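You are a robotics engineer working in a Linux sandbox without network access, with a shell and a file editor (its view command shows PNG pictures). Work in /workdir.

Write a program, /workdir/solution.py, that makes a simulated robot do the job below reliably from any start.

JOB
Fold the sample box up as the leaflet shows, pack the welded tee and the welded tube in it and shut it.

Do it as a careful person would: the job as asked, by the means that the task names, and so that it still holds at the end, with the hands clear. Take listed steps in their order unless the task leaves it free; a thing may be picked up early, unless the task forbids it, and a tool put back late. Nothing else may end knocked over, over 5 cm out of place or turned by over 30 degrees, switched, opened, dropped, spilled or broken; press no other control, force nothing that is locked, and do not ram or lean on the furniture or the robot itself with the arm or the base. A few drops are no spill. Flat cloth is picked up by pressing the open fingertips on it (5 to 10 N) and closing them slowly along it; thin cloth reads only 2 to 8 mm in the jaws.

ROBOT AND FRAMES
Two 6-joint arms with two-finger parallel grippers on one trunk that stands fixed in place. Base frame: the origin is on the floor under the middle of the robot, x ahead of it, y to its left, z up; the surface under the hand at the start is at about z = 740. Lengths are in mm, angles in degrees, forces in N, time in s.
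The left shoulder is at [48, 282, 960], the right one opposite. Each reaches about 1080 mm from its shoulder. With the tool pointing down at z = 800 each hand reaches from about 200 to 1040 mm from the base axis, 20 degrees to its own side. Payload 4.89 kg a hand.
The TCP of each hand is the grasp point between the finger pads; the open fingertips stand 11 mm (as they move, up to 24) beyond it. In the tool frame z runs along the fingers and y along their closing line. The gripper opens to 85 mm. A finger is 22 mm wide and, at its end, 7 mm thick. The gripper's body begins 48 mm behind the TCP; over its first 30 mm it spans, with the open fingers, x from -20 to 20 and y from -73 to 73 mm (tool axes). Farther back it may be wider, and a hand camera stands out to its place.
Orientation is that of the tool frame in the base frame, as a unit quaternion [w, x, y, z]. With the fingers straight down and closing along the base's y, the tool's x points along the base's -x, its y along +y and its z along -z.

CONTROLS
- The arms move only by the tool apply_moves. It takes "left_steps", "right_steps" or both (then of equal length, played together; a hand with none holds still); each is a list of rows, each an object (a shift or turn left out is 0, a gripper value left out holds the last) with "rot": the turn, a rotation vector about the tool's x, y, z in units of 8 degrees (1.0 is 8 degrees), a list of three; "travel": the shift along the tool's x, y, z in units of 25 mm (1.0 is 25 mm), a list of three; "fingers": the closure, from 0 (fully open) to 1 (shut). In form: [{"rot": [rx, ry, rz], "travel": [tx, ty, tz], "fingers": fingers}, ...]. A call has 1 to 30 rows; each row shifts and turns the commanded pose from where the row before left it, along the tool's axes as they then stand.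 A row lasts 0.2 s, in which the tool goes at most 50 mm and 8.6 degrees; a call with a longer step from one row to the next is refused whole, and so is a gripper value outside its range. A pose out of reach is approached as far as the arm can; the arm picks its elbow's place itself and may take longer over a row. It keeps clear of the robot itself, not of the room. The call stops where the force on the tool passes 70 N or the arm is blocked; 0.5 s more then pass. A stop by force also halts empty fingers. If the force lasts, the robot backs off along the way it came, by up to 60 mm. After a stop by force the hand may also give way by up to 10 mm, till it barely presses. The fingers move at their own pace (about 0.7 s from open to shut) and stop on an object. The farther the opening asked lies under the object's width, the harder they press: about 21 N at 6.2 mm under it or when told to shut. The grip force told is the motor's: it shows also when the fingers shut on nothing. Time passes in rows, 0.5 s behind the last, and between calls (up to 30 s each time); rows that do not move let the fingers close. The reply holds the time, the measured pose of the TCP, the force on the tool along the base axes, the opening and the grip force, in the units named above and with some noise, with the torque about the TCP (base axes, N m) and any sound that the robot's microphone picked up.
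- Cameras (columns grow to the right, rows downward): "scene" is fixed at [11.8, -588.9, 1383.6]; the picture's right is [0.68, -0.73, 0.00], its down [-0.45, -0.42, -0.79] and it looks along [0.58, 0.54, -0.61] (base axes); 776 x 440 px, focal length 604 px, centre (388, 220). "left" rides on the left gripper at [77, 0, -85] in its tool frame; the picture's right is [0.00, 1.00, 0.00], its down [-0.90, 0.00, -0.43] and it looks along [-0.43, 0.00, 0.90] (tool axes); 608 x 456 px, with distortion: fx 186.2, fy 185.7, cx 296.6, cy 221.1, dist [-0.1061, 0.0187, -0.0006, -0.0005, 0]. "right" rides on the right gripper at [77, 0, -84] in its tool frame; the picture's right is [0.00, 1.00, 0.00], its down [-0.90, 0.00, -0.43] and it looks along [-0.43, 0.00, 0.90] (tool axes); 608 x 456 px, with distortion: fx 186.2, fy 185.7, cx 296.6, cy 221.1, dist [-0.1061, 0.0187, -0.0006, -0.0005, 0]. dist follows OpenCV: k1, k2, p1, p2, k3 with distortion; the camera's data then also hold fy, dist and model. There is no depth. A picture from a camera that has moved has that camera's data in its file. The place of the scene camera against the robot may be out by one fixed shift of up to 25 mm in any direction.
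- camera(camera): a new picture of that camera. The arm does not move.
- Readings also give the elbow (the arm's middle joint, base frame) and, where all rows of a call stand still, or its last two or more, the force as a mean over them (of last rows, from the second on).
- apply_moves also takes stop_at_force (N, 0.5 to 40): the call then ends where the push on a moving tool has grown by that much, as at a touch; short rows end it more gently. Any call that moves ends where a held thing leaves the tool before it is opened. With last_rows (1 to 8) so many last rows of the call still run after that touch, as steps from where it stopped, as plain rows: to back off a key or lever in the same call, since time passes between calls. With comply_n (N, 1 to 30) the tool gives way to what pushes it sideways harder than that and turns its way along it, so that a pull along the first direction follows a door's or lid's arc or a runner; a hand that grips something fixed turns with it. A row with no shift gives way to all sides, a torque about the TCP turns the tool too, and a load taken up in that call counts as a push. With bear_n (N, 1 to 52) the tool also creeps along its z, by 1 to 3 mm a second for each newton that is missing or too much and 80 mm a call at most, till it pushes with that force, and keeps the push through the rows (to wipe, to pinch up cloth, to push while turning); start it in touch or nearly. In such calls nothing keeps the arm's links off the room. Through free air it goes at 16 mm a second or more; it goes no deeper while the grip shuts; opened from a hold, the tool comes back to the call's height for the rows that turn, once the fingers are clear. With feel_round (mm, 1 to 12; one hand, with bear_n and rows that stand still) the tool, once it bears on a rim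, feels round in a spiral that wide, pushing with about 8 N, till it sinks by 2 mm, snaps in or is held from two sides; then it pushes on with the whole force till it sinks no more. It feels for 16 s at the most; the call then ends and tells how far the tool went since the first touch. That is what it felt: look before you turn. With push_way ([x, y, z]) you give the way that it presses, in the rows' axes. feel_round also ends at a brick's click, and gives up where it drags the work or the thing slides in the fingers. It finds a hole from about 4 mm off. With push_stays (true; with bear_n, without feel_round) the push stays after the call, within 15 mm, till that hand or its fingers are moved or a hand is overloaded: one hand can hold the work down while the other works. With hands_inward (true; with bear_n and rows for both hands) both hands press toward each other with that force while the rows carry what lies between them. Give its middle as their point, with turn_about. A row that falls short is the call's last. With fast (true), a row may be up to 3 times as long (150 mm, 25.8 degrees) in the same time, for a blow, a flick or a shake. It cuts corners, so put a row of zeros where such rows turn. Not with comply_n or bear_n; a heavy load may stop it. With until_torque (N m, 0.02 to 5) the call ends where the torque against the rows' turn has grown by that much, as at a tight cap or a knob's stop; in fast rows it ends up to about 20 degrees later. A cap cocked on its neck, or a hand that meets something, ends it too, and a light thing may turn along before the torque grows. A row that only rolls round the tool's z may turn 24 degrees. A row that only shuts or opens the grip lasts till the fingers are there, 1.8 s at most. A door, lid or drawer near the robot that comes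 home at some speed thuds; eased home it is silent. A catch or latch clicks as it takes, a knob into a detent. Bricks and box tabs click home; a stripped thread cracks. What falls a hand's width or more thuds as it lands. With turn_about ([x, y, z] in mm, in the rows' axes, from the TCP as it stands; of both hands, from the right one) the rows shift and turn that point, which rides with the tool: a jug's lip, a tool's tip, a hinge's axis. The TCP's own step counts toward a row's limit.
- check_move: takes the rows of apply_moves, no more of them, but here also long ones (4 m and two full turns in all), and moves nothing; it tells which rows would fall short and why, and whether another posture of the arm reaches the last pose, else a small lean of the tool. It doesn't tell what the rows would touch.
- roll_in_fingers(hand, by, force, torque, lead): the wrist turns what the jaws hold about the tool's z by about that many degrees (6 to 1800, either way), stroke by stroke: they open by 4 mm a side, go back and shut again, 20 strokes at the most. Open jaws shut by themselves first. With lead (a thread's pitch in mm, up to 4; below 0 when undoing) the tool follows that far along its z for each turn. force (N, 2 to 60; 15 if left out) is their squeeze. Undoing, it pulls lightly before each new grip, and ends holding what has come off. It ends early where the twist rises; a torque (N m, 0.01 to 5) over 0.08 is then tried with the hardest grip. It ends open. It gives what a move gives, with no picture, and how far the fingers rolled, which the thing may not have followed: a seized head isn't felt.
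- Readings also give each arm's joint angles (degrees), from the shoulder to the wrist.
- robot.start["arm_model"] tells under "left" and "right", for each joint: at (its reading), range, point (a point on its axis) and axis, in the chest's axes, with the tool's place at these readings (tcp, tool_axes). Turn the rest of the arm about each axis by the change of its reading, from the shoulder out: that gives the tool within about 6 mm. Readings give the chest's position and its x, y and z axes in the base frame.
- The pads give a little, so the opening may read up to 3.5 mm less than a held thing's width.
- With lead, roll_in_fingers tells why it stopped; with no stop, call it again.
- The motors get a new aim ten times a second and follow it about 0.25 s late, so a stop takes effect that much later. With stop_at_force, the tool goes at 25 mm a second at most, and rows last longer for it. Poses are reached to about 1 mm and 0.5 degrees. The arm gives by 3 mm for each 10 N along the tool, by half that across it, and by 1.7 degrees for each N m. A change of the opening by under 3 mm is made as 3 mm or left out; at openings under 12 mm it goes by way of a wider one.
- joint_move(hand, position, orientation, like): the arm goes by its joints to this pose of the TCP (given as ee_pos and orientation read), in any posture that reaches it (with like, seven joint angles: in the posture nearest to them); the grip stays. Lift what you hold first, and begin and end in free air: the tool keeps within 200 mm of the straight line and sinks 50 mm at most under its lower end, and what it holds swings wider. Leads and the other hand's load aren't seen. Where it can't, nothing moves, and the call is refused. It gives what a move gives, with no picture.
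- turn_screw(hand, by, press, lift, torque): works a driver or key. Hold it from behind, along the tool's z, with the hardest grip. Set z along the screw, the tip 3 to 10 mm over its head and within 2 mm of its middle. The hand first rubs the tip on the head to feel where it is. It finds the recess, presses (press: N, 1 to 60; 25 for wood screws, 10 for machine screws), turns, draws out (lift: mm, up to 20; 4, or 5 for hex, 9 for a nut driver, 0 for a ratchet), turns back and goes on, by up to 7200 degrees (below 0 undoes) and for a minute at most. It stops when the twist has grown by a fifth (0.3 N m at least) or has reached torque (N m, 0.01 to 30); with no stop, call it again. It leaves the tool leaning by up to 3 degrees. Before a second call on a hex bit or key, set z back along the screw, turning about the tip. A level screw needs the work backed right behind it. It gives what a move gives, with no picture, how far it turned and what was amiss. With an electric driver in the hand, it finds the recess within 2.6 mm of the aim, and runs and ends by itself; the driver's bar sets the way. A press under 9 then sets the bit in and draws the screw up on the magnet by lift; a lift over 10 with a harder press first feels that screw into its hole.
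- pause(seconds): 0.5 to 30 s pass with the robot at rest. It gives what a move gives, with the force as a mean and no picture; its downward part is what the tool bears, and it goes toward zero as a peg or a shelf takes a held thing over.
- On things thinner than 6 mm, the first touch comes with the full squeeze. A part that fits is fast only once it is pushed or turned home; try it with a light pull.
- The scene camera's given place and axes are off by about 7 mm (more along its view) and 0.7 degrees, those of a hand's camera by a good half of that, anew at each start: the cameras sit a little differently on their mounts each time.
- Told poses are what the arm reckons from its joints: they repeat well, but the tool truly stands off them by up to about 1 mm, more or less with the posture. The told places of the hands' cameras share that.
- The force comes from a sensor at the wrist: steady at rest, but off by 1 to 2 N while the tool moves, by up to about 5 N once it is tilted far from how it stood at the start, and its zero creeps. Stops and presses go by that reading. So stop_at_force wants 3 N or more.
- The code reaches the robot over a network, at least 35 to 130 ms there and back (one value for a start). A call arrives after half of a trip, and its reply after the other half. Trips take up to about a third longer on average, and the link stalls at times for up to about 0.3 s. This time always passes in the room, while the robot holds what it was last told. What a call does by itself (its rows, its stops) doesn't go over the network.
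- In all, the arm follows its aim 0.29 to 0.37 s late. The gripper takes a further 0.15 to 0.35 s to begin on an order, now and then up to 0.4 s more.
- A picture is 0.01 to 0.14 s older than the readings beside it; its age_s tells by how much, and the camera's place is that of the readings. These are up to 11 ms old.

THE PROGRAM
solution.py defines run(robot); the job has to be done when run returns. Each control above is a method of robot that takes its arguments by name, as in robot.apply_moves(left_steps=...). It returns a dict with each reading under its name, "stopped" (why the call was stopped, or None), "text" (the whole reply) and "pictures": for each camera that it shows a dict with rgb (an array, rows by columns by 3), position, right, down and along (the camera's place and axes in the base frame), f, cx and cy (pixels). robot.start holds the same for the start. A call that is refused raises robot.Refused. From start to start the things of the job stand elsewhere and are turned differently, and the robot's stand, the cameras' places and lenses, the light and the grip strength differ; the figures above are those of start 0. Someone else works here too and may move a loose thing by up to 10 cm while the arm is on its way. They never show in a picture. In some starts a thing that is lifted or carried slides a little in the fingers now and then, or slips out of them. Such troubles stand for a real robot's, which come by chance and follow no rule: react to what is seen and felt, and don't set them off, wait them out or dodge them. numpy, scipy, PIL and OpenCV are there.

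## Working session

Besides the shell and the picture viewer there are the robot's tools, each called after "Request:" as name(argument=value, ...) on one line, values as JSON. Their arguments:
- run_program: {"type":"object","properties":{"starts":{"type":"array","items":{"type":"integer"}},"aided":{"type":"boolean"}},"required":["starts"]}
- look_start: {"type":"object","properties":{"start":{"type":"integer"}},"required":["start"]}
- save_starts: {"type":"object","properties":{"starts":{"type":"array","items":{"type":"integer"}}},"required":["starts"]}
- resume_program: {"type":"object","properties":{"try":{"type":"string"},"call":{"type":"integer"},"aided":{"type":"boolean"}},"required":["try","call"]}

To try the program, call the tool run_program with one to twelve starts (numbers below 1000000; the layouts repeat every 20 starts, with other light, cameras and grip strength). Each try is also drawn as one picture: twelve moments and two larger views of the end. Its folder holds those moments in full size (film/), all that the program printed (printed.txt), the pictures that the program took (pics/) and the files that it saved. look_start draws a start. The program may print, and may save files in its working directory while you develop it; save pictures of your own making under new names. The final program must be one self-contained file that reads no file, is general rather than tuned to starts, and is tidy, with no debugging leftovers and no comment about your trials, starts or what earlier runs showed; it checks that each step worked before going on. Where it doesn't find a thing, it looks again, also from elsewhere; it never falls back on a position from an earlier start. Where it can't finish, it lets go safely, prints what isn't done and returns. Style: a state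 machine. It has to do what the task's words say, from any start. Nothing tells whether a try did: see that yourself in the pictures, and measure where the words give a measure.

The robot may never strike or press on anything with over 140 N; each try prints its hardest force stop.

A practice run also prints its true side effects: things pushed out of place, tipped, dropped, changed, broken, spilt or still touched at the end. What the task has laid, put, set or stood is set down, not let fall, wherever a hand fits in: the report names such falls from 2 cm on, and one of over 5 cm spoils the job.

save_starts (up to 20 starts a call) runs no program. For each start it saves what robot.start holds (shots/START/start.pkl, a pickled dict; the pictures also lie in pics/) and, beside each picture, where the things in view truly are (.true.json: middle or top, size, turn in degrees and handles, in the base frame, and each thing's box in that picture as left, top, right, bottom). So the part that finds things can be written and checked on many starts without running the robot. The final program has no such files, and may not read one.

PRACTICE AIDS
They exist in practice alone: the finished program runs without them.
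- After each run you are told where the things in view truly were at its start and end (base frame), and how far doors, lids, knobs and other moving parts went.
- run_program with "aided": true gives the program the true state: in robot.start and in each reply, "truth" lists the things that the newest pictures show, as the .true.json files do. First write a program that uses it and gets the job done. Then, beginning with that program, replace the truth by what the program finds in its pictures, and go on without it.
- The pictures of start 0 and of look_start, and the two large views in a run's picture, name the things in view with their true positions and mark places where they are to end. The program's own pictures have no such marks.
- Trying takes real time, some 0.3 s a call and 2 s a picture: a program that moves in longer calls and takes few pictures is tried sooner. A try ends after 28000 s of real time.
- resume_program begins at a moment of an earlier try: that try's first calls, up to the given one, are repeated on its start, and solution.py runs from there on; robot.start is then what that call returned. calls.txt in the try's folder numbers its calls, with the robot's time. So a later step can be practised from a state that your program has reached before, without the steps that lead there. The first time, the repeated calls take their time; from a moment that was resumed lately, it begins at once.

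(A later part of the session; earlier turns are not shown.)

```bash
cd /workdir; cat src/a_base.py src/b_view.py src/c_blank.py src/d_parts.py
```

```text
"""Folds the sample box up as its leaflet shows, packs the welded tee and the welded tube, and shuts it.

One hand works from the front wall's end of the blank and the other from the lid's end; as a rule one of them pins the
box down while the other bends a crease. A model of the blank, fitted to the hand cameras' pictures after each fold,
tells where the box is and how far its creases stand.
"""
import collections
import itertools

import cv2
import numpy as np
from scipy.spatial.transform import Rotation
from scipy.stats import siegelslopes

TABLE = 740.0   # the height of the table's top
CARD = 3.0      # the card's thickness
INSET = 162.0   # how far from the table's edge the box is folded: a finger fits on either side of the flat blank
X, Y, UP = np.eye(3)


class Trouble(Exception):
    """A step did not work."""


def sind(a):
    return np.sin(np.radians(a))


def cosd(a):
    return np.cos(np.radians(a))


def unit(v):
    return np.asarray(v, float) / np.linalg.norm(v)


def wrap(a, period=360):
    return (a + period / 2) % period - period / 2


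def rotation(vector):
    """The matrix of a rotation vector in degrees."""
    return cv2.Rodrigues(np.radians(np.array(vector, float)))[0]


def rotvec(R):
    return np.degrees(Rotation.from_matrix(R).as_rotvec())


def ray(a):
    """The direction that rises by an angle from y toward z."""
    return np.array([0, cosd(a), sind(a)])


def finger_reach(width):
    """How far the fingertips stand beyond the TCP at this opening."""
    return np.sqrt(57.15 ** 2 - (width / 2 - 4.9) ** 2) - 32.9


def tool_pose(tips, pointing=-UP, camera=-X, width=0, edge=0):
    z = unit(pointing)
    x = unit(camera - z * np.dot(camera, z))
    return tips - z * finger_reach(width) - x * edge, np.column_stack([x, np.cross(z, x), z])


# ---------------------------------------------------------------------------------------------- pictures

class View:
    """A picture, sorted by colour, and the camera that took it."""

    TABLE_SHARES = np.array([0.305, 0.370, 0.325])

    def __init__(self, picture, mount):
        self.picture, self.mount = picture, mount
        self.axes = np.column_stack([picture[k] for k in ('right', 'down', 'along')])
        self.focal = np.array([picture['f'], picture.get('fy', picture['f'])])
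        self.centre = np.array([picture['cx'], picture['cy']])
        self.dist = np.array(picture.get('dist', [0] * 5), float)
        rgb = picture['rgb'].astype(np.float32) + 1
        shares = rgb / rgb.sum(2, keepdims=True)
        green = (shares[..., 1] - shares[..., 0] > 0.035) & (shares[..., 1] > shares[..., 2]) & (rgb.sum(2) > 120)
        if green.sum() > 500:
            rgb *= (self.TABLE_SHARES / np.median(shares[green], axis=0)).astype(np.float32)
        self.rgb = rgb
        soft = cv2.GaussianBlur(rgb, (0, 0), 0.8)
        total = soft.sum(2)
        red, yellow = (soft[..., 0] - soft[..., 1]) / total, (soft[..., 1] - soft[..., 2]) / total
        self.table = (red < -0.035) & (yellow > 0.01) & (total > 90)
        self.card = (red > 0.025) & (red < 0.14) & (yellow > 0.04) & (yellow < 0.16) & (total > 70)
        self.other = ~self.table & ~self.card & (total > 150)

    def frame(self):
        """The camera's place and axes, corrected by what is known of its mount."""
        return self.picture['position'] + self.axes @ self.mount[:3], self.axes @ rotation(self.mount[3:])

    def project(self, points):
        place, axes = self.frame()
        p = (points - place) @ axes
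        x, y = np.moveaxis(p[..., :2] / np.maximum(p[..., 2:], 1.0), -1, 0)
        shrink = np.minimum(1, 3 / np.maximum(np.hypot(x, y), 1e-9))
        x, y = x * shrink, y * shrink
        k1, k2, p1, p2, k3 = self.dist
        r = x * x + y * y
        g = 1 + r * (k1 + r * (k2 + r * k3))
        bent = np.stack([x * g + 2 * p1 * x * y + p2 * (r + 2 * x * x), y * g + p1 * (r + 2 * y * y) + 2 * p2 * x * y], -1)
        return bent * self.focal + self.centre

    @staticmethod
    def sample(image, pixels, outside=0):
        pixels = pixels.astype(np.float32)
        return cv2.remap(np.asarray(image, np.float32), pixels[..., 0], pixels[..., 1], cv2.INTER_LINEAR,
                         borderMode=cv2.BORDER_CONSTANT, borderValue=outside)

    def cover(self, outlines):
        """The pixels that these flat outlines in space cover."""
        mask = np.zeros(self.card.shape, np.uint8)
        for outline in outlines:
            cv2.fillPoly(mask, [np.round(self.project(outline) * 16).astype(np.int32)], 1, shift=4)
        return mask

    @staticmethod
    def total(votes, cover):
        return cv2.mean(votes, cover)[0] * cv2.countNonZero(cover)

    def rim(self, pixels, normals, reach):
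        """Along each normal, where card gives way to table (in pixels from the point), or nan."""
        steps = np.arange(-reach - 3, reach + 3.1, 0.5)
        line = pixels[:, None] + steps[:, None] * normals[:, None]
        aside = normals[:, None, ::-1] * [1, -1]
        colour = sum(self.sample(self.rgb, line + k * aside) for k in (-1, 0, 1))
        redness = colour[..., 0] - 0.8 * colour[..., 1]
        fall = (redness[:, :-4] - redness[:, 4:])[:, 3:-3]
        before, peak, after = fall[:, :-2], fall[:, 1:-1], fall[:, 2:]
        fits = (self.sample(self.card, line)[:, :-12] > 0.5) & (self.sample(self.table, line)[:, 12:] > 0.5)
        fits &= (peak >= before) & (peak >= after) & (peak > 15)
        places = steps[6:-6] + 0.25 * (after - before) / np.maximum(2 * peak - before - after, 1e-3)
        best = np.arange(len(pixels)), np.argmax(peak * fits * (1 - 0.3 * abs(steps[6:-6]) / reach), axis=1)
        return np.where(fits[best], places[best], np.nan)


class TableMap:
    """What some views show of the table's plane, on a grid."""

    CELL = 3.0
    GRID = np.stack(np.meshgrid(np.arange(150, 1000, CELL), np.arange(-750, 750, CELL), [TABLE], indexing='ij'), -1)[:, :, 0]

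    def __init__(self, views, height=0):
        self.table = self.card = self.other = False
        for view in views:
            pixels = view.project(self.GRID + UP * height)
            self.table = self.table | (view.sample(view.table, pixels) > 0.9)
            self.card = self.card | (view.sample(view.card, pixels) > 0.9)
            self.other = self.other | (view.sample(view.other, pixels) > 0.5)

    def bare(self, points):
        cells = np.round((points - self.GRID[0, 0])[:, :2] / self.CELL).astype(int)
        return bool(np.all((cells >= 0) & (cells < self.table.shape)) and self.table[tuple(cells.T)].mean() > 0.99)

    def front_edge(self, y):
        """The x of the table's front edge at a y, and how the edge is turned."""
        first = np.argmax(self.table, axis=0)
        columns = [j for j, i in enumerate(first) if i > 3 and self.table[i:i + 8, j].all() and not self.card[:i, j].any()]
        if len(columns) < 60:
            raise Trouble('the edge of the table is not to be seen')
        points = self.GRID[first[columns], columns]
        slope, offset = siegelslopes(points[:, 0], points[:, 1] - y)
        for _ in range(2):
            near = abs(points[:, 0] - offset - slope * (points[:, 1] - y)) < 6
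            slope, offset = np.polyfit(points[near, 1] - y, points[near, 0], 1)
        return offset, -np.degrees(np.arctan(slope))

    def patches(self, mask, thinnest):
        """The points of each patch in a mask, the largest patch first."""
        size = int(thinnest / self.CELL) | 1
        mask = cv2.morphologyEx(mask.astype(np.uint8), cv2.MORPH_OPEN, np.ones((size, size), np.uint8))
        count, labels = cv2.connectedComponents(mask)
        return sorted((self.GRID[labels == i] for i in range(1, count)), key=len, reverse=True)


def climb(score, state, steps, halvings):
    """Changes values of a state, in ever finer steps, as long as that raises the score."""
    best = score()
    for scale in 0.5 ** np.arange(halvings + 1):
        rising = True
        while rising:
            rising = False
            for name, sign in itertools.product(steps, (1, -1)):
                before = state[name]
                state[name] += sign * scale * steps[name]
                value = score()
                if value > best:
                    best, rising = value, True
                else:
                    state[name] = before
    return best


# ---------------------------------------------------------------------------------------------- the box

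class Panel:
    """One flat piece of the blank, in the flat blank's frame: x across, y toward the lid, 0 amid the floor."""

    def __init__(self, parent, hinge, outward, corners):
        self.parent = parent
        self.hinge = np.array([*hinge, CARD / 2])
        self.axis = np.cross([*outward, 0], UP)
        corners = np.array(corners, float)
        ends = np.roll(corners, -1, axis=0)
        sense = np.sign(np.sum(corners[:, 0] * ends[:, 1] - corners[:, 1] * ends[:, 0]))
        outline, points, normals = [], [], []
        for a, b in zip(corners, ends):
            length = np.linalg.norm(b - a)
            outline += list(np.linspace(a, b, int(length / 25) + 1, endpoint=False))
            along = np.linspace(a, b, 2 * int(length / 6) + 1)[1::2]
            points += list(along)
            normals += [sense * np.array([b[1] - a[1], a[0] - b[0], 0]) / length] * len(along)
        self.outline, self.points = (np.column_stack([p, np.full(len(p), CARD / 2)]) for p in (outline, points))
        self.normals = np.array(normals)


def lay_out_blank():
    def both(half):
        return half + [(-x, y) for x, y in reversed(half)]

    panels = {
        'floor': Panel(None, (0, 0), (0, 0), both([(91.5, -81.5), (91.5, 81.5)])),
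        'front': Panel('floor', (0, -81.5), (0, -1), both([(92.5, -81.5), (92.5, -130.6)])),
        'top': Panel('front', (0, -130.6), (0, -1), both([(88.5, -130.6), (88.3, -137.3)])),
        'inner': Panel('top', (0, -137.3), (0, -1), both([(88.3, -137.3), (85.2, -183.8), (67, -183.8), (66, -186.7),
                                                          (34, -186.7), (33, -183.8)])),
        'back': Panel('floor', (0, 81.5), (0, 1), both([(91.5, 81.5), (91.5, 130.7)])),
        'lid': Panel('back', (0, 130.7), (0, 1), both([(87, 130.7), (87, 283.8)])),
        'flap': Panel('lid', (0, 283.8), (0, 1), both([(81.5, 283.8), (70.5, 323.6)])),
    }
    for s, mark in ((1, '+'), (-1, '-')):
        def mirrored(corners):
            return [(s * x, y) for x, y in corners]

        side = 'side' + mark
        panels[side] = Panel('floor', (s * 91.5, 0), (s, 0), mirrored([(91.5, -78.3), (140, -78.3), (140, 78.3), (91.5, 78.3)]))
        panels['front ear' + mark] = Panel(side, (0, -78.3), (0, -1), mirrored(
            [(94.5, -78.3), (138, -78.3), (138, -117.5), (127.5, -137.3), (94.5, -137.3)]))
        panels['back ear' + mark] = Panel(side, (0, 78.3), (0, 1), mirrored(
            [(94.5, 78.3), (138, 78.3), (138, 115), (127.5, 134.3), (94.5, 134.3)]))
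        panels['wing' + mark] = Panel('lid', (s * 87, 0), (s, 0), mirrored(
            [(87, 137), (95, 138.7), (102, 143.7), (109.5, 151.3), (114.5, 158.4), (127.2, 180.6), (127.2, 260.5), (87, 276.5)]))
    return panels


PANELS = lay_out_blank()
POSE = ('x', 'y', 'yaw')


class Box:
    """Where the box is and how far each crease is folded, in degrees from flat.

    Its frame has x away from the robot and y toward the lid, so it is a mirror image when the lid is to the right.
    """

    def __init__(self, x, y, yaw, lid_side):
        self.lid_side = lid_side
        self.state = dict.fromkeys(PANELS, 0.0) | {'x': x, 'y': y, 'yaw': yaw}

    def way(self, vector):
        return self.axes() @ vector

    def axes(self):
        return rotation(UP * self.state['yaw']) * [1, self.lid_side, 1]

    def at(self, point):
        return self.way(point) + [self.state['x'], self.state['y'], TABLE]

    def local(self, points):
        return (points - self.at([0, 0, 0])) @ self.axes()

    def pose(self, point, pointing=-UP, camera=-X, width=0, edge=0):
        """The TCP's pose with the fingertips at a point: their middle, or a place `edge` mm toward the camera."""
        return tool_pose(self.at(point), self.way(pointing), self.way(camera), width, edge)

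    def jaws(self, point, lean, width=0, aside=0):
        """The same with the wrist leaning to the front, for a place `aside` mm toward the finger on the lid's side."""
        return self.pose(point - aside * ray(lean), ray(lean - 90), width=width)

    def covers(self, point):
        """Whether a point of the table is on the card, or near it."""
        x, y, _ = self.local(point)
        return abs(x) < 170 and -220 < y < 360

    def frames(self):
        """Each panel's rotation and shift, from the flat blank's frame to the base frame."""
        frames = {'floor': (self.axes(), self.at([0, 0, 0]))}
        for name, panel in PANELS.items():
            if panel.parent:
                R, t = frames[panel.parent]
                turned = R @ rotation(panel.axis * self.state[name])
                frames[name] = turned, t + (R - turned) @ panel.hinge
        return frames

    def outlines(self):
        return [PANELS[name].outline @ R.T + t for name, (R, t) in self.frames().items()]

    def height(self, name):
        """How far a panel stands up from the table."""
        R, t = self.frames()[name]
        return np.max(PANELS[name].outline @ R[2] + t[2]) - TABLE

    def lid_angles(self):
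        return self.state['back'], self.state['lid'], self.state['flap']

    def edges(self):
        """Points along all panels' edges, their outward normals and their panels' normals."""
        rows = [(PANELS[name].points @ R.T + t, PANELS[name].normals @ R.T, np.tile(R[:, 2], (len(PANELS[name].points), 1)))
                for name, (R, t) in self.frames().items()]
        return [np.vstack(column) for column in zip(*rows)]

    def overlap(self, views):
        """A score of how well the box covers card, and not table, in the views."""
        votes = [cv2.erode(view.card.astype(np.uint8), np.ones((5, 5), np.uint8)) - 0.2 * view.other - view.table for view in views]

        def score():
            outlines = self.outlines()
            return sum(view.total(vote, view.cover(outlines)) for view, vote in zip(views, votes))
        return score

    def search(self, views):
        """Finds the pose roughly, from up to a hand's breadth off."""
        return climb(self.overlap(views), self.state, {'x': 24, 'y': 24, 'yaw': 8}, 3)

    def scan(self, views, crease):
        """Sets a crease to the angle that suits the views best, near its present one if they do not tell."""
        score, present = self.overlap(views), self.state[crease]

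        def rate(angle):
            self.state[crease] = angle
            return score() - 2 * abs(angle - present)
        self.state[crease] = float(max([present, *range(-48 if 'ear' in crease else 0, 112, 3)], key=rate))

    def silhouette(self, view):
        """The edge points on the box's outline in a view: their numbers, faces, pixels and outward normals."""
        points, normals, faces = self.edges()
        middle = view.project(points)
        along = view.project(points + np.cross(normals, faces)) - middle
        out = along[:, ::-1] * [1, -1] / (np.linalg.norm(along, axis=1, keepdims=True) + 1e-9)
        cover = view.cover(self.outlines())
        covered = view.sample(cover, middle[:, None] + np.array([-3, 3, -5, 5])[:, None] * out[:, None], 1)
        lead = covered[:, ::2].sum(1) - covered[:, 1::2].sum(1)
        lead = np.where(lead == 0, np.sum((view.project(points + normals) - middle) * out, 1), lead)
        out *= np.sign(lead)[:, None]
        free = np.where(lead > 0, covered[:, 1::2].sum(1), covered[:, ::2].sum(1)) < 0.2
        face = np.sign(np.sum((view.project(points + faces) - middle) * out, 1)) * CARD / 2
        kept = np.flatnonzero(free & (np.linalg.norm(along, axis=1) > 0.15))
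        return kept, face[kept, None], view.project((points + faces * face[:, None])[kept]), out[kept]

    def refine(self, views, names, mount=None):
        """Fits these values of the state, and a camera's mount, to the card's outline; returns the share that matches."""
        values = np.array([self.state[name] for name in names] + ([] if mount is None else list(mount)), float)
        spread = np.array([15] * len(names) + ([] if mount is None else [5] * 3 + [0.6] * 3))
        expected = values.copy()
        expected[len(names):] = 0

        def offsets(values, matches):
            self.state.update(zip(names, values))
            if mount is not None:
                mount[:] = values[len(names):]
            points, _, faces = self.edges()
            return np.concatenate([np.sum((view.project(points[kept] + faces[kept] * face) - seen) * out, 1)
                                   for view, kept, face, seen, out in matches])

        for reach in (8, 5, 3, 2, 2):
            matches, judged = [], 0
            for view in views:
                kept, face, pixels, out = self.silhouette(view)
                if len(kept):
                    shift = view.rim(pixels, out, reach)
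                    hit = np.isfinite(shift)
                    matches.append((view, kept[hit], face[hit], (pixels + shift[:, None] * out)[hit], out[hit]))
                    near = view.sample(view.card | view.table, pixels[:, None] + np.array([[-3], [3]]) * out[:, None])
                    judged += np.sum(hit | (near.min(1) > 0.5))
            if sum(len(match[1]) for match in matches) < 20:
                return 0.0
            errors = offsets(values, matches)
            slopes = np.column_stack([(offsets(values + step, matches) - errors) / 0.01 for step in 0.01 * np.eye(len(values))])
            change = np.zeros(len(values))
            for _ in range(4):
                weights = 1 / (1 + ((errors + slopes @ change) / (reach / 4)) ** 2)
                change = np.linalg.solve((slopes.T * weights) @ slopes + np.diag(1 / spread ** 2),
                                         (expected - values) / spread ** 2 - (slopes.T * weights) @ errors)
            values = values + change
            errors = offsets(values, matches)
        return np.sum(abs(errors) < 1.2) / judged

    def measure(self, views, creases):
        """Fits the box to new views, as it is expected to be and from further off; tells whether it matches them."""
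        expected, score, fits = dict(self.state), self.overlap(views), []
        for effort in range(3):
            self.state = dict(expected)
            if effort == 2:
                self.search(views)
            for crease in list(creases) * effort:
                self.scan(views, crease)
            if self.refine(views, POSE + creases) > 0.6:
                fits.append((score() - 60 * effort, self.state))
        self.state = max(fits, key=lambda fit: fit[0])[1] if fits else expected
        return bool(fits)


def find_blank(views):
    """The flat blank, roughly, wherever it lies and whichever way; None if the views do not show it."""
    chart = TableMap(views)
    patches = chart.patches(chart.card & ~chart.table, 20)
    if not patches or len(patches[0]) * chart.CELL ** 2 < 30000:
        return None
    middle = patches[0].mean(0)
    guesses = []
    for yaw, lid_side in itertools.product(range(-75, 90, 15), (1, -1)):
        box = Box(0, 0, yaw, lid_side)
        box.state['x'], box.state['y'], _ = middle - box.way([0, 50, 0])
        guesses.append(box)
    guesses.sort(key=lambda box: -box.overlap(views)())
    return max((next(box for box in guesses if box.lid_side == side) for side in (1, -1)), key=lambda box: box.search(views))


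# ---------------------------------------------------------------------------------------------- the parts

TEE = np.array([(-20, 0), (20, 0), (20, 3), (5, 3), (1.5, 6.5), (1.5, 21), (-1.5, 21), (-1.5, 6.5), (-5, 3), (-20, 3)])
TOPPLED_TEE = (TEE - [20, 3]) @ rotation(UP * 135.8)[:2, :2] - [13.3, 0]
SHAPES = {'tee': (80, [TEE, TOPPLED_TEE, TOPPLED_TEE * [-1, 1]]),
          'tube': (90, [np.array([(-10, 0), (10, 0), (10, 20), (-10, 20)])])}


class Part:
    """A welded sample lying on the table or on the card: a cross-section drawn out along its yaw."""

    def __init__(self, name, section, x, y, yaw):
        self.name, self.length, self.section = name, SHAPES[name][0], section
        self.state = {'x': x, 'y': y, 'yaw': yaw}
        self.match = 0.0

    def middle(self):
        return np.array([self.state['x'], self.state['y'], TABLE])

    def corners(self):
        ends = [np.column_stack([np.full(len(self.section), s * self.length / 2), self.section]) for s in (1, -1)]
        return np.array(ends) @ rotation(UP * self.state['yaw']).T + self.middle()

    def outlines(self):
        a, b = self.corners()
        return [a, b, *np.stack([a, b, np.roll(b, 1, axis=0), np.roll(a, 1, axis=0)], axis=1)]

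    def fit(self, view):
        """Fits the pose to a view, and rates by `match` how well the shape and what is seen cover each other."""
        ground = view.table | view.card
        votes = view.other - 1.0 * ground
        climb(lambda: view.total(votes, view.cover(self.outlines())), self.state, {'x': 4, 'y': 4, 'yaw': 4}, 3)
        cover = view.cover(self.outlines())
        around = cv2.dilate(cover, np.ones((13, 13), np.uint8)) > cv2.dilate(cover, np.ones((3, 3), np.uint8))
        self.match = np.sum(view.other & (cover > 0)) / (cover.sum() + np.sum(around & ~ground) + 1)
        return self


def find_parts(view, station):
    """The parts that a view shows on the table, by name."""
    chart = TableMap([view], 10)
    fits = []
    for patch in chart.patches(chart.other, 9):
        (x, y), sizes, angle = cv2.minAreaRect(patch[:, :2].astype(np.float32))
        if 60 < max(sizes) < 140 and min(sizes) < 80 and np.linalg.norm(patch[0] - view.frame()[0]) < 700:
            yaw = angle + 90 * (sizes[1] > sizes[0])
            fits.append(max((Part(name, section, x, y, yaw).fit(view) for name, (_, sections) in SHAPES.items() for section in sections),
                            key=lambda part: part.match))
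    fits = [part for part in fits if part.match > 0.65 and station.local(part.middle())[0] > 10 - INSET]
    return {part.name: part for part in sorted(fits, key=lambda part: part.match)}
```

```bash
cd /workdir; cat src/e_hand.py src/f_folds.py
```

```text
# ---------------------------------------------------------------------------------------------- the arms

class Hand:
    """One arm. It keeps the pose that it was last told to take, since rows are steps from there."""

    def __init__(self, robot, name):
        self.robot, self.name = robot, name
        self.side = 1 if name == 'left' else -1
        self.reading = robot.start
        self.mount = np.zeros(6)
        self.carrying = False
        self.p, self.R = self.measured()

    def read(self, what):
        return np.array(self.reading[f'{self.name}_{what}'], float)

    def measured(self):
        return self.read('ee_pos'), Rotation.from_quat(np.roll(self.read('orientation'), -1)).as_matrix()

    def opening(self):
        return float(self.read('gripper_width'))

    def tips(self):
        p, R = self.measured()
        return p + R[:, 2] * finger_reach(self.opening())

    def shifted(self, shift):
        return self.p + shift, self.R

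    def drawn_back(self, distance):
        return self.shifted(-distance * self.R[:, 2])

    def reaches(self, point):
        return np.linalg.norm(point[:2] - [60, 420 * self.side]) < 860

    def view(self):
        return View(self.robot.camera(camera=self.name)['pictures'][self.name], self.mount)

    def pause(self, seconds):
        self.reading = self.robot.pause(seconds=seconds)

    def path(self, poses, step):
        path = [(self.p, self.R)]
        for p, R in poses:
            start, axes = path[-1]
            turn = rotvec(axes.T @ R)
            count = int(max(1, np.ceil(np.linalg.norm(p - start) / step), np.ceil(np.linalg.norm(turn) / 7)))
            path += [(start + (p - start) * t, axes @ rotation(turn * t)) for t in np.arange(1, count + 1) / count]
        return path[1:]

    def play(self, path, width=None, **options):
        """Runs along a path, a row to each pose; tells why it was stopped, if it was."""
        while path:
            count = -(-len(path) // -(-len(path) // 30))
            rows = []
            for p, R in path[:count]:
                rows.append({'travel': (self.R.T @ (p - self.p) / 25).tolist(), 'rot': (rotvec(self.R.T @ R) / 8).tolist()})
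                self.p, self.R = p, R
            if width is not None:
                rows[0]['fingers'] = float(1 - width / 85)
            self.reading = self.robot.apply_moves(**{f'{self.name}_steps': rows}, **options)
            stopped = self.reading['stopped']
            if stopped:
                self.p, self.R = self.measured()
                if self.carrying or 'held thing' not in stopped:
                    return stopped
                # Card that was only pressed between the fingers has been left behind on purpose: go on from here.
                gaps = [np.linalg.norm(p - self.p) + np.linalg.norm(rotvec(self.R.T @ R)) for p, R in path[:count]]
                count = int(np.argmin(gaps))
                path = self.path(path[count:count + 1], 25) + path[count + 1:]
            else:
                path = path[count:]
        return None

    def move(self, *poses, step=8.0, width=None, rest=0, **options):
        """Goes through the poses; it may bend card on the way."""
        path = self.path(poses or [(self.p, self.R)], step)
        stopped = self.play(path + path[-1:] * rest, width, **options)
        if stopped:
            raise Trouble(f'the {self.name} hand was stopped ({stopped})')

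    def grip(self, width):
        self.move(width=width, rest=4)
        return self.opening()

    def fly(self, *poses, step=35.0, width=None):
        """Goes through free air, and makes up for what the arm is off at the end."""
        for _ in range(3):
            self.move(*poses, step=step, width=width)
            p, R = self.measured()
            if np.linalg.norm(p - self.p) < 1.5 and np.linalg.norm(rotvec(R.T @ self.R)) < 0.7:
                return
            self.p, self.R = p, R
            poses, width = poses[-1:], None
        raise Trouble(f'the {self.name} hand does not get to its place')

    def hop(self, pose):
        """Goes to a pose with the fingers open: up first, then across, then down."""
        p, R = pose
        top = max(p[2], self.p[2])
        if np.linalg.norm(p - self.p) > 3:
            self.fly(self.shifted(UP * (top - self.p[2])), (np.array([*p[:2], top]), R), pose, width=85)

    def touch(self, pose, force=5.0, step=3.0):
        """Goes toward a pose until it meets something; tells whether it did."""
        stopped = self.play(self.path([pose], step), stop_at_force=force)
        if stopped and 'held thing' in stopped:
            raise Trouble('the part slipped out of the fingers')
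        return bool(stopped)

    def slip_in(self, pose):
        """Brings the open fingers round something, and gives up if they run into it."""
        if self.touch(pose, force=10, step=5):
            raise Trouble(f'the {self.name} fingers ran into something')

    def bear(self, force, way, *poses, step=8.0):
        """Pushes along a way of the base frame with a force, through the poses and after them."""
        self.move(*poses, step=step, rest=0 if poses else 3, bear_n=force, push_stays=True, push_way=(self.R.T @ way).tolist())
        self.p = self.measured()[0]

    def retreat(self):
        """Sets down what it carries, lets go, and draws back and up, from wherever it is."""
        self.pause(0.5)
        self.p, self.R = self.measured()
        if self.carrying and self.opening() > 1.2:
            self.play(self.path([self.shifted(UP * (TABLE + 2 - self.tips()[2]))], 3), stop_at_force=4)
        self.carrying = False
        if self.opening() < 45:
            self.grip(self.opening() + 14)
        if self.tips()[2] < TABLE + 250:
            self.move(self.drawn_back(50))
            self.p = self.measured()[0]
            self.fly(self.shifted(UP * np.clip(TABLE + 170 - self.tips()[2], 10, 120)))


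# ---------------------------------------------------------------------------------------------- the folds
# Points are in the box's frame, in mm. Creased card springs back by about two fifths of its bend, so each
# crease is bent well past where it is to stay, and held there for a while.

def hold(hand, box, point, lean, force):
    """Pins the box down with both open fingers, the wrist leaning out of the other hand's way."""
    def pose(height):
        return box.pose(point + UP * height, ray(lean - 90), -np.sign(lean) * Y, 68, 11)

    hand.fly(pose(105), pose(62 if point[2] < 10 else 12), width=68)
    if not hand.touch(pose(-5), step=5) or box.local(hand.tips())[2] > point[2] + 11 * sind(abs(lean)) + 5:
        raise Trouble('the fingers did not come down on the card as expected')
    hand.bear(force, -UP)


def release(hand):
    hand.move(hand.shifted(UP * 20), step=5)
    hand.p = hand.measured()[0]
    hand.fly(hand.shifted(UP * 90))


def press_flat(hand, box, point, width, force):
    def pose(z):
        return box.pose(point + UP * z, width=width)

    hand.fly(pose(110), pose(65 if box.state['side-'] or box.state['side+'] else 15), width=width)
    if not hand.touch(pose(-3), step=5) or box.local(hand.tips())[2] > 8:
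        raise Trouble('the fingers did not come down on the card as expected')
    hand.bear(force, -UP)


def slide(hand, box, shift):
    """Slides the box over the table under two fingers."""
    press_flat(hand, box, np.zeros(3), 70, 15)
    hand.bear(15, -UP, hand.shifted(shift), step=6)
    release(hand)


def swing(pivot, hand, box, angle):
    """Turns the box about one hand's shut fingers, the other hand leading the flat lid round."""
    press_flat(pivot, box, -40 * Y, 0, 6)
    press_flat(hand, box, 260 * Y, 0, 25)
    centre = box.at(-40 * Y)
    turns = [rotation(UP * angle * t) for t in np.linspace(0, 1, 7)[1:]]
    hand.bear(25, -UP, *[(centre + R @ (hand.p - centre), R @ hand.R) for R in turns], step=6)
    release(hand)
    release(pivot)


def scoop(hand, box, edge, outward, radius, height, camera=-X):
    """Lifts a flat panel: the back of the shut fingers presses on its edge and draws it up by friction."""
    def pose(gap, z):
        return box.pose(edge + outward * (gap + 6.5) + UP * z, camera=camera)

    def arc(z):
        return box.way(outward * np.sqrt(radius ** 2 - z ** 2) + UP * z)

    hand.fly(pose(6, 100), pose(6, 8), width=0)
    if not hand.touch(pose(6, -6), step=1.5):
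        raise Trouble('there is no table beside the edge')
    ground = box.local(hand.tips())[2]
    if ground > 2:
        raise Trouble('the fingers came down on something beside the edge')
    hand.move(pose(6, ground - 0.3), pose(-1, ground - 0.3), step=3)
    inward = -box.way(outward)
    hand.bear(17, inward)
    heights = height * np.linspace(0, 1, 20 + height // 10)[1:] ** 1.6
    hand.bear(17, inward, *[hand.shifted(arc(z) - arc(0)) for z in heights])
    hand.pause(3)
    hand.move(hand.shifted(-inward * 30), step=5)
    hand.p = hand.measured()[0]
    hand.fly(hand.shifted(UP * 80))


def bend_side(hand, box, s, top=165):
    """Sweeps a lifted side wall over toward the floor."""
    hinge, outward = np.array([91.5 * s, 20, 1.5]), s * X

    def pose(out, up):
        return box.pose(hinge + outward * out + UP * up, camera=Y)

    def arc(a):
        if a < 90:
            return pose(49.5 * cosd(a) + 9, max(40.5 * sind(a) - 8, 0))
        return pose(40.5 * cosd(a) + 1.5 * sind(a) + 6.5, 40.5 * sind(a) - 1.5 * cosd(a))

    hand.fly(pose(63.5, 100), pose(63.5, 0.5), width=0)
    hand.move(*[arc(a) for a in range(15, 131, 5)])
    hand.move(*[arc(a) for a in range(135, top + 1, 5)], rest=1)
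    hand.pause(15)
    hand.move(*[arc(a) for a in range(top, 109, -5)], pose(4, 45), pose(16, 55), step=4)
    hand.fly(pose(25, 110))


def bend_ear(hand, box, sx, sy, top=155):
    """Sweeps an ear inward with the pad of the outer finger."""
    def pose(a, z=None):
        along, face = np.array([-sx * sind(a), sy * cosd(a), 0]), np.array([-sx * cosd(a), -sy * sind(a), 0])
        z = np.interp(a, [70, 120], [6.5, 18]) if z is None else z
        finger = ([91.5 * sx, 78.3 * sy, z] + np.interp(a, [20, 70], [42, 34]) * along
                  - (1.5 + 3.5 * abs(face[0]) + 11 * abs(face[1])) * face)
        return box.pose(finger - sx * X * 26, camera=sy * Y, width=45)

    hand.fly(pose(-50, 70), width=45)
    hand.move(pose(-50), step=15)
    hand.move(*[pose(a) for a in range(-40, 41, 10)], step=5)
    hand.move(*[pose(a) for a in range(50, top + 1, 5)], step=6, rest=2)
    hand.move(*[pose(a) for a in range(top, 69, -10)], step=6)
    hand.fly(pose(70, 90))


def raise_front(hand, box):
    """Takes the lifted inner wall by its faces and stands the front wall up with it."""
    def pose(a, width=0):
        inner = 50 + a * 40 / 90
        point = [0, -81.5, 1.5] + 49.1 * ray(180 - a) + 6.7 * ray(180 - (a + inner) / 2) + (22 - a / 22) * ray(180 - inner)
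        return box.jaws(point, 90 - inner, width)

    start = box.state['front'] if box.state['front'] > 10 else 0
    p, R = pose(start, 40)
    hand.fly((p + box.way([0, -35, 80]), R), (p + box.way([0, -35, 0]), R), width=40)
    hand.slip_in((p, R))
    hand.move(pose(start), width=0, rest=5)
    if not 1.2 < hand.opening() < 6:
        raise Trouble('the inner wall is not between the fingers')
    hand.move(*[pose(a) for a in np.linspace(start, 90, 19)[1:]], step=5)
    hand.pause(5)
    hand.move(pose(90, 25), width=25, rest=3)
    hand.move(pose(50, 25))
    hand.fly(hand.drawn_back(50))


def crease_front(hand, box):
    """Pushes the inner wall over the top of the front wall."""
    def pose(a):
        point = [0, -81.5, 50.6] + 6.7 * ray(90 - a / 2) + 26 * ray(90 - a) + (1.5 + 6.5 * abs(sind(a - 70))) * ray(180 - a)
        return box.jaws(point, 20)

    p, R = pose(0)
    hand.fly(hand.shifted(box.way([0, -30, 0])), (p + box.way([0, -75, 0]), R), width=0)
    hand.move((p, R))
    hand.move(*[pose(a) for a in range(10, 111, 10)], step=3)
    hand.pause(10)
    hand.move(*[pose(a) for a in range(110, 49, -10)], step=4)
    hand.move(hand.shifted(box.way([0, -75, 0])))


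def roll_front(hand, box):
    """With one finger behind the front wall, the other rolls the inner wall down over the ears."""
    def pose(y, z, lean, width):
        return box.jaws(np.array([0, y, z]), lean, width, -width / 2)

    hand.fly(pose(-165, 42, 45, 34), width=34)
    hand.move(pose(-83.5, 42, 45, 34), step=5)
    hand.move(*[pose(-83.5, z, lean, 34) for z, lean in ((42, 30), (40, 15), (34, 0), (24, 0))], pose(-83.5, 24, 0, 26), step=3)
    hand.grip(26)
    hand.move(pose(-83.5, 9, 0, 26), pose(-83.5, 9, 0, 20), step=3)
    hand.grip(0)
    hand.move(pose(-83.5, 9, 0, 12), step=1, rest=4)
    hand.move(pose(-83.5, 12, 0, 10), step=1, rest=4)
    thickness = hand.opening()
    hand.grip(30)
    hand.fly(hand.shifted(UP * 90))
    if not 6.5 < thickness < 11.5:
        raise Trouble(f'the rolled front wall is {thickness:.0f} mm thick')


def seat_front(hand, box):
    """Presses on the wall's top, so that the tabs go down into their slots."""
    hand.fly(box.pose([0, -76, 100]), box.pose([0, -76, 57]), width=0)
    hand.bear(20, -UP)
    hand.pause(10)
    hand.move(box.pose([0, -76, 70]), step=4)
    hand.fly(box.pose([0, -76, 110]))


def along_lid(back, lid, distance):
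    return [0, 81.5, 1.5] + 49.2 * ray(back) + distance * ray(back + lid)


def along_flap(back, lid, flap, distance):
    return along_lid(back, lid, 153.1) + distance * ray(back + lid + flap)


def flap_pose(box, back, lid, flap, distance=8):
    return box.jaws(along_flap(back, lid, flap, distance), back + lid + flap - 90)


def steer(hand, box, start, end, count, distance=8, step=12):
    """Leads the pinched flap from one set of angles (back wall, lid, flap) to another."""
    hand.move(*[flap_pose(box, *angles, distance) for angles in np.linspace(start, end, count + 1)[1:]], step=step)


def pinch(hand, what):
    if not 1.2 < hand.grip(0) < 6:
        raise Trouble(f'the {what} is not between the fingers')


def take_flap(hand, box, distance):
    """Pinches the flap, which has to be off the table; returns the angles that back wall, lid and flap then have."""
    back, lid, flap = box.lid_angles()
    if back + lid + flap < 45:
        _, y, z = along_flap(back, lid, flap, 40)
        p, R = box.jaws(np.array([0, y + 28, max(z - 22, 7.5)]), -45, 50, 25)
        hand.fly((p + UP * 85, R), (p, R), width=50)
        hand.slip_in((p - box.way(50 * Y), R))
        back, lid = back + 2, max(lid, 18 - back)
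        flap = 45 - back - lid
        hand.move(flap_pose(box, back, lid, flap, distance), step=6)
    else:
        hand.fly(flap_pose(box, back, lid, flap, 85), width=60)
        hand.slip_in(flap_pose(box, back, lid, flap, distance))
    pinch(hand, 'flap')
    return back, lid, flap


def raise_back(hand, box):
    """Bends the back wall up by the flap, and then the lid's crease."""
    steer(hand, box, take_flap(hand, box, 8), (90, 26, 5), 20, step=14)
    hand.pause(15)
    steer(hand, box, (90, 26, 5), (50, 70, 5), 8, step=10)
    hand.pause(10)
    steer(hand, box, (50, 70, 5), (50, 38, 5), 8, step=14)
    hand.grip(60)
    hand.p = hand.measured()[0]
    hand.fly(hand.drawn_back(80))


def twist_wing(hand, box, s):
    """Pinches a wing from the flap's end and turns it about its crease."""
    back, lid = box.state['back'], box.state['lid']

    def pose(a, distance=105):
        out = cosd(a) * s * X + sind(a) * ray(back + lid + 90)
        return box.pose(along_lid(back, lid, distance) + 87 * s * X + 28 * out, -ray(back + lid), -s * out)

    start = np.clip(box.state['wing+' if s > 0 else 'wing-'], 0, 70)
    hand.fly(pose(start, 235), pose(start, 170), width=70)
    hand.slip_in(pose(start))
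    pinch(hand, 'wing')
    hand.move(*[pose(a) for a in np.linspace(start, 105, 22)[1:]])
    hand.pause(3)
    hand.move(*[pose(a) for a in range(100, 59, -5)])
    hand.grip(22)
    hand.move(pose(60, 235), step=15)


def squeeze_wing(hand, box, s):
    """Lays a half bent wing flat on the lid between the fingers."""
    back, lid = box.state['back'], box.state['lid']
    up, face = ray(back + lid), ray(back + lid + 90)

    def pose(out, inward, width, distance=108):
        point = along_lid(back, lid, distance) + (87 + out) * s * X + inward * face
        return box.pose(point, -cosd(15) * up - sind(15) * s * X, -X, width, 11 * s)

    hand.fly(pose(40, 8, 40, 235), pose(40, 8, 40), width=40)
    hand.move(pose(0, 8, 40), step=6)
    hand.move(pose(-8, 10, 40), step=3)
    hand.grip(28)
    hand.move(pose(-20, 8, 28), step=3)
    thickness = hand.grip(0)
    hand.pause(10)
    hand.grip(36)
    hand.move(pose(30, 8, 36), step=6)
    hand.move(pose(30, 8, 36, 235), step=15)
    if not 4 < thickness < 14:
        raise Trouble('wing and lid were not both between the fingers')


def bend_wing(hand, box, s):
    twist_wing(hand, box, s)
    squeeze_wing(hand, box, s)


def bend_flap(hand, box):
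    back, lid, flap = take_flap(hand, box, 12)
    steer(hand, box, (back, lid, flap), (25, 20, 100), 24, 12, 10)
    hand.pause(1)
    steer(hand, box, (25, 20, 100), (0.8 * back + 5, 0.8 * lid + 4, 55), 11, 12, 10)
    hand.grip(30)
    hand.move(hand.drawn_back(60), step=10)


def lower_lid(hand, box):
    """One open finger pushes the lid over, while the other comes to stand the back wall upright."""
    def pose(back, lid, gap=0):
        return box.jaws(along_lid(back, lid, 68) + (1.5 + gap) * ray(back + lid - 90), -40, 75, -41.5)

    start = box.state['back'], box.state['lid']
    p, R = pose(*start, 60)
    hand.fly((p + UP * 150, R), (p, R), width=75)
    hand.move(*[pose(*angles) for angles in np.linspace(start, (90, 43), 4)], pose(90, 55), step=6)


def tilt_lid(hand, box, lean):
    """Rocks about the finger on the back wall, so that the other finger brings the lid further down."""
    hand.move(box.jaws(np.array([0, 84, 36]), -lean, 75, 37.5), step=3)


def tuck_flap(hand, box):
    """Pushes the flap in behind the front wall, and the lid down with it."""
    def pose(lid, flap, gap=0):
        return box.jaws(along_flap(90, lid, flap, 33) + (1.5 + gap) * ray(lid + flap), 35, 0, 6.5)

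    rest = box.state['flap']
    hand.fly(hand.shifted(box.way([0, -40, 40])), pose(60, rest, 40), pose(60, rest, 8), width=0)
    hand.move(*[pose(*angles) for angles in ((60, rest), (60, 75), (60, 95), (62, 110), (69, 110), (75, 108))], step=3)


def shut_lid(front, box, back):
    """Brings the lid over from behind, tucks the flap in from the front, and presses the lid home."""
    def above_lid(z):
        return box.jaws(np.array([0, -55, z]), 20)

    hold(front, box, np.array([0, -78.5, 52]), 45, 20)
    lower_lid(back, box)
    front.move(front.shifted(UP * 10), step=2)
    front.p = front.measured()[0]
    tilt_lid(back, box, 40)
    tuck_flap(front, box)
    tilt_lid(back, box, 22)
    front.move(front.shifted(box.way(-30 * Y)), step=4)
    front.fly(front.shifted(UP * 50), above_lid(100))
    back.fly(back.drawn_back(100))
    if front.touch(above_lid(50), force=12) and box.local(front.tips())[2] > 58:
        raise Trouble('the lid does not go down')
    front.pause(10)
    front.move(above_lid(70), step=3)
```

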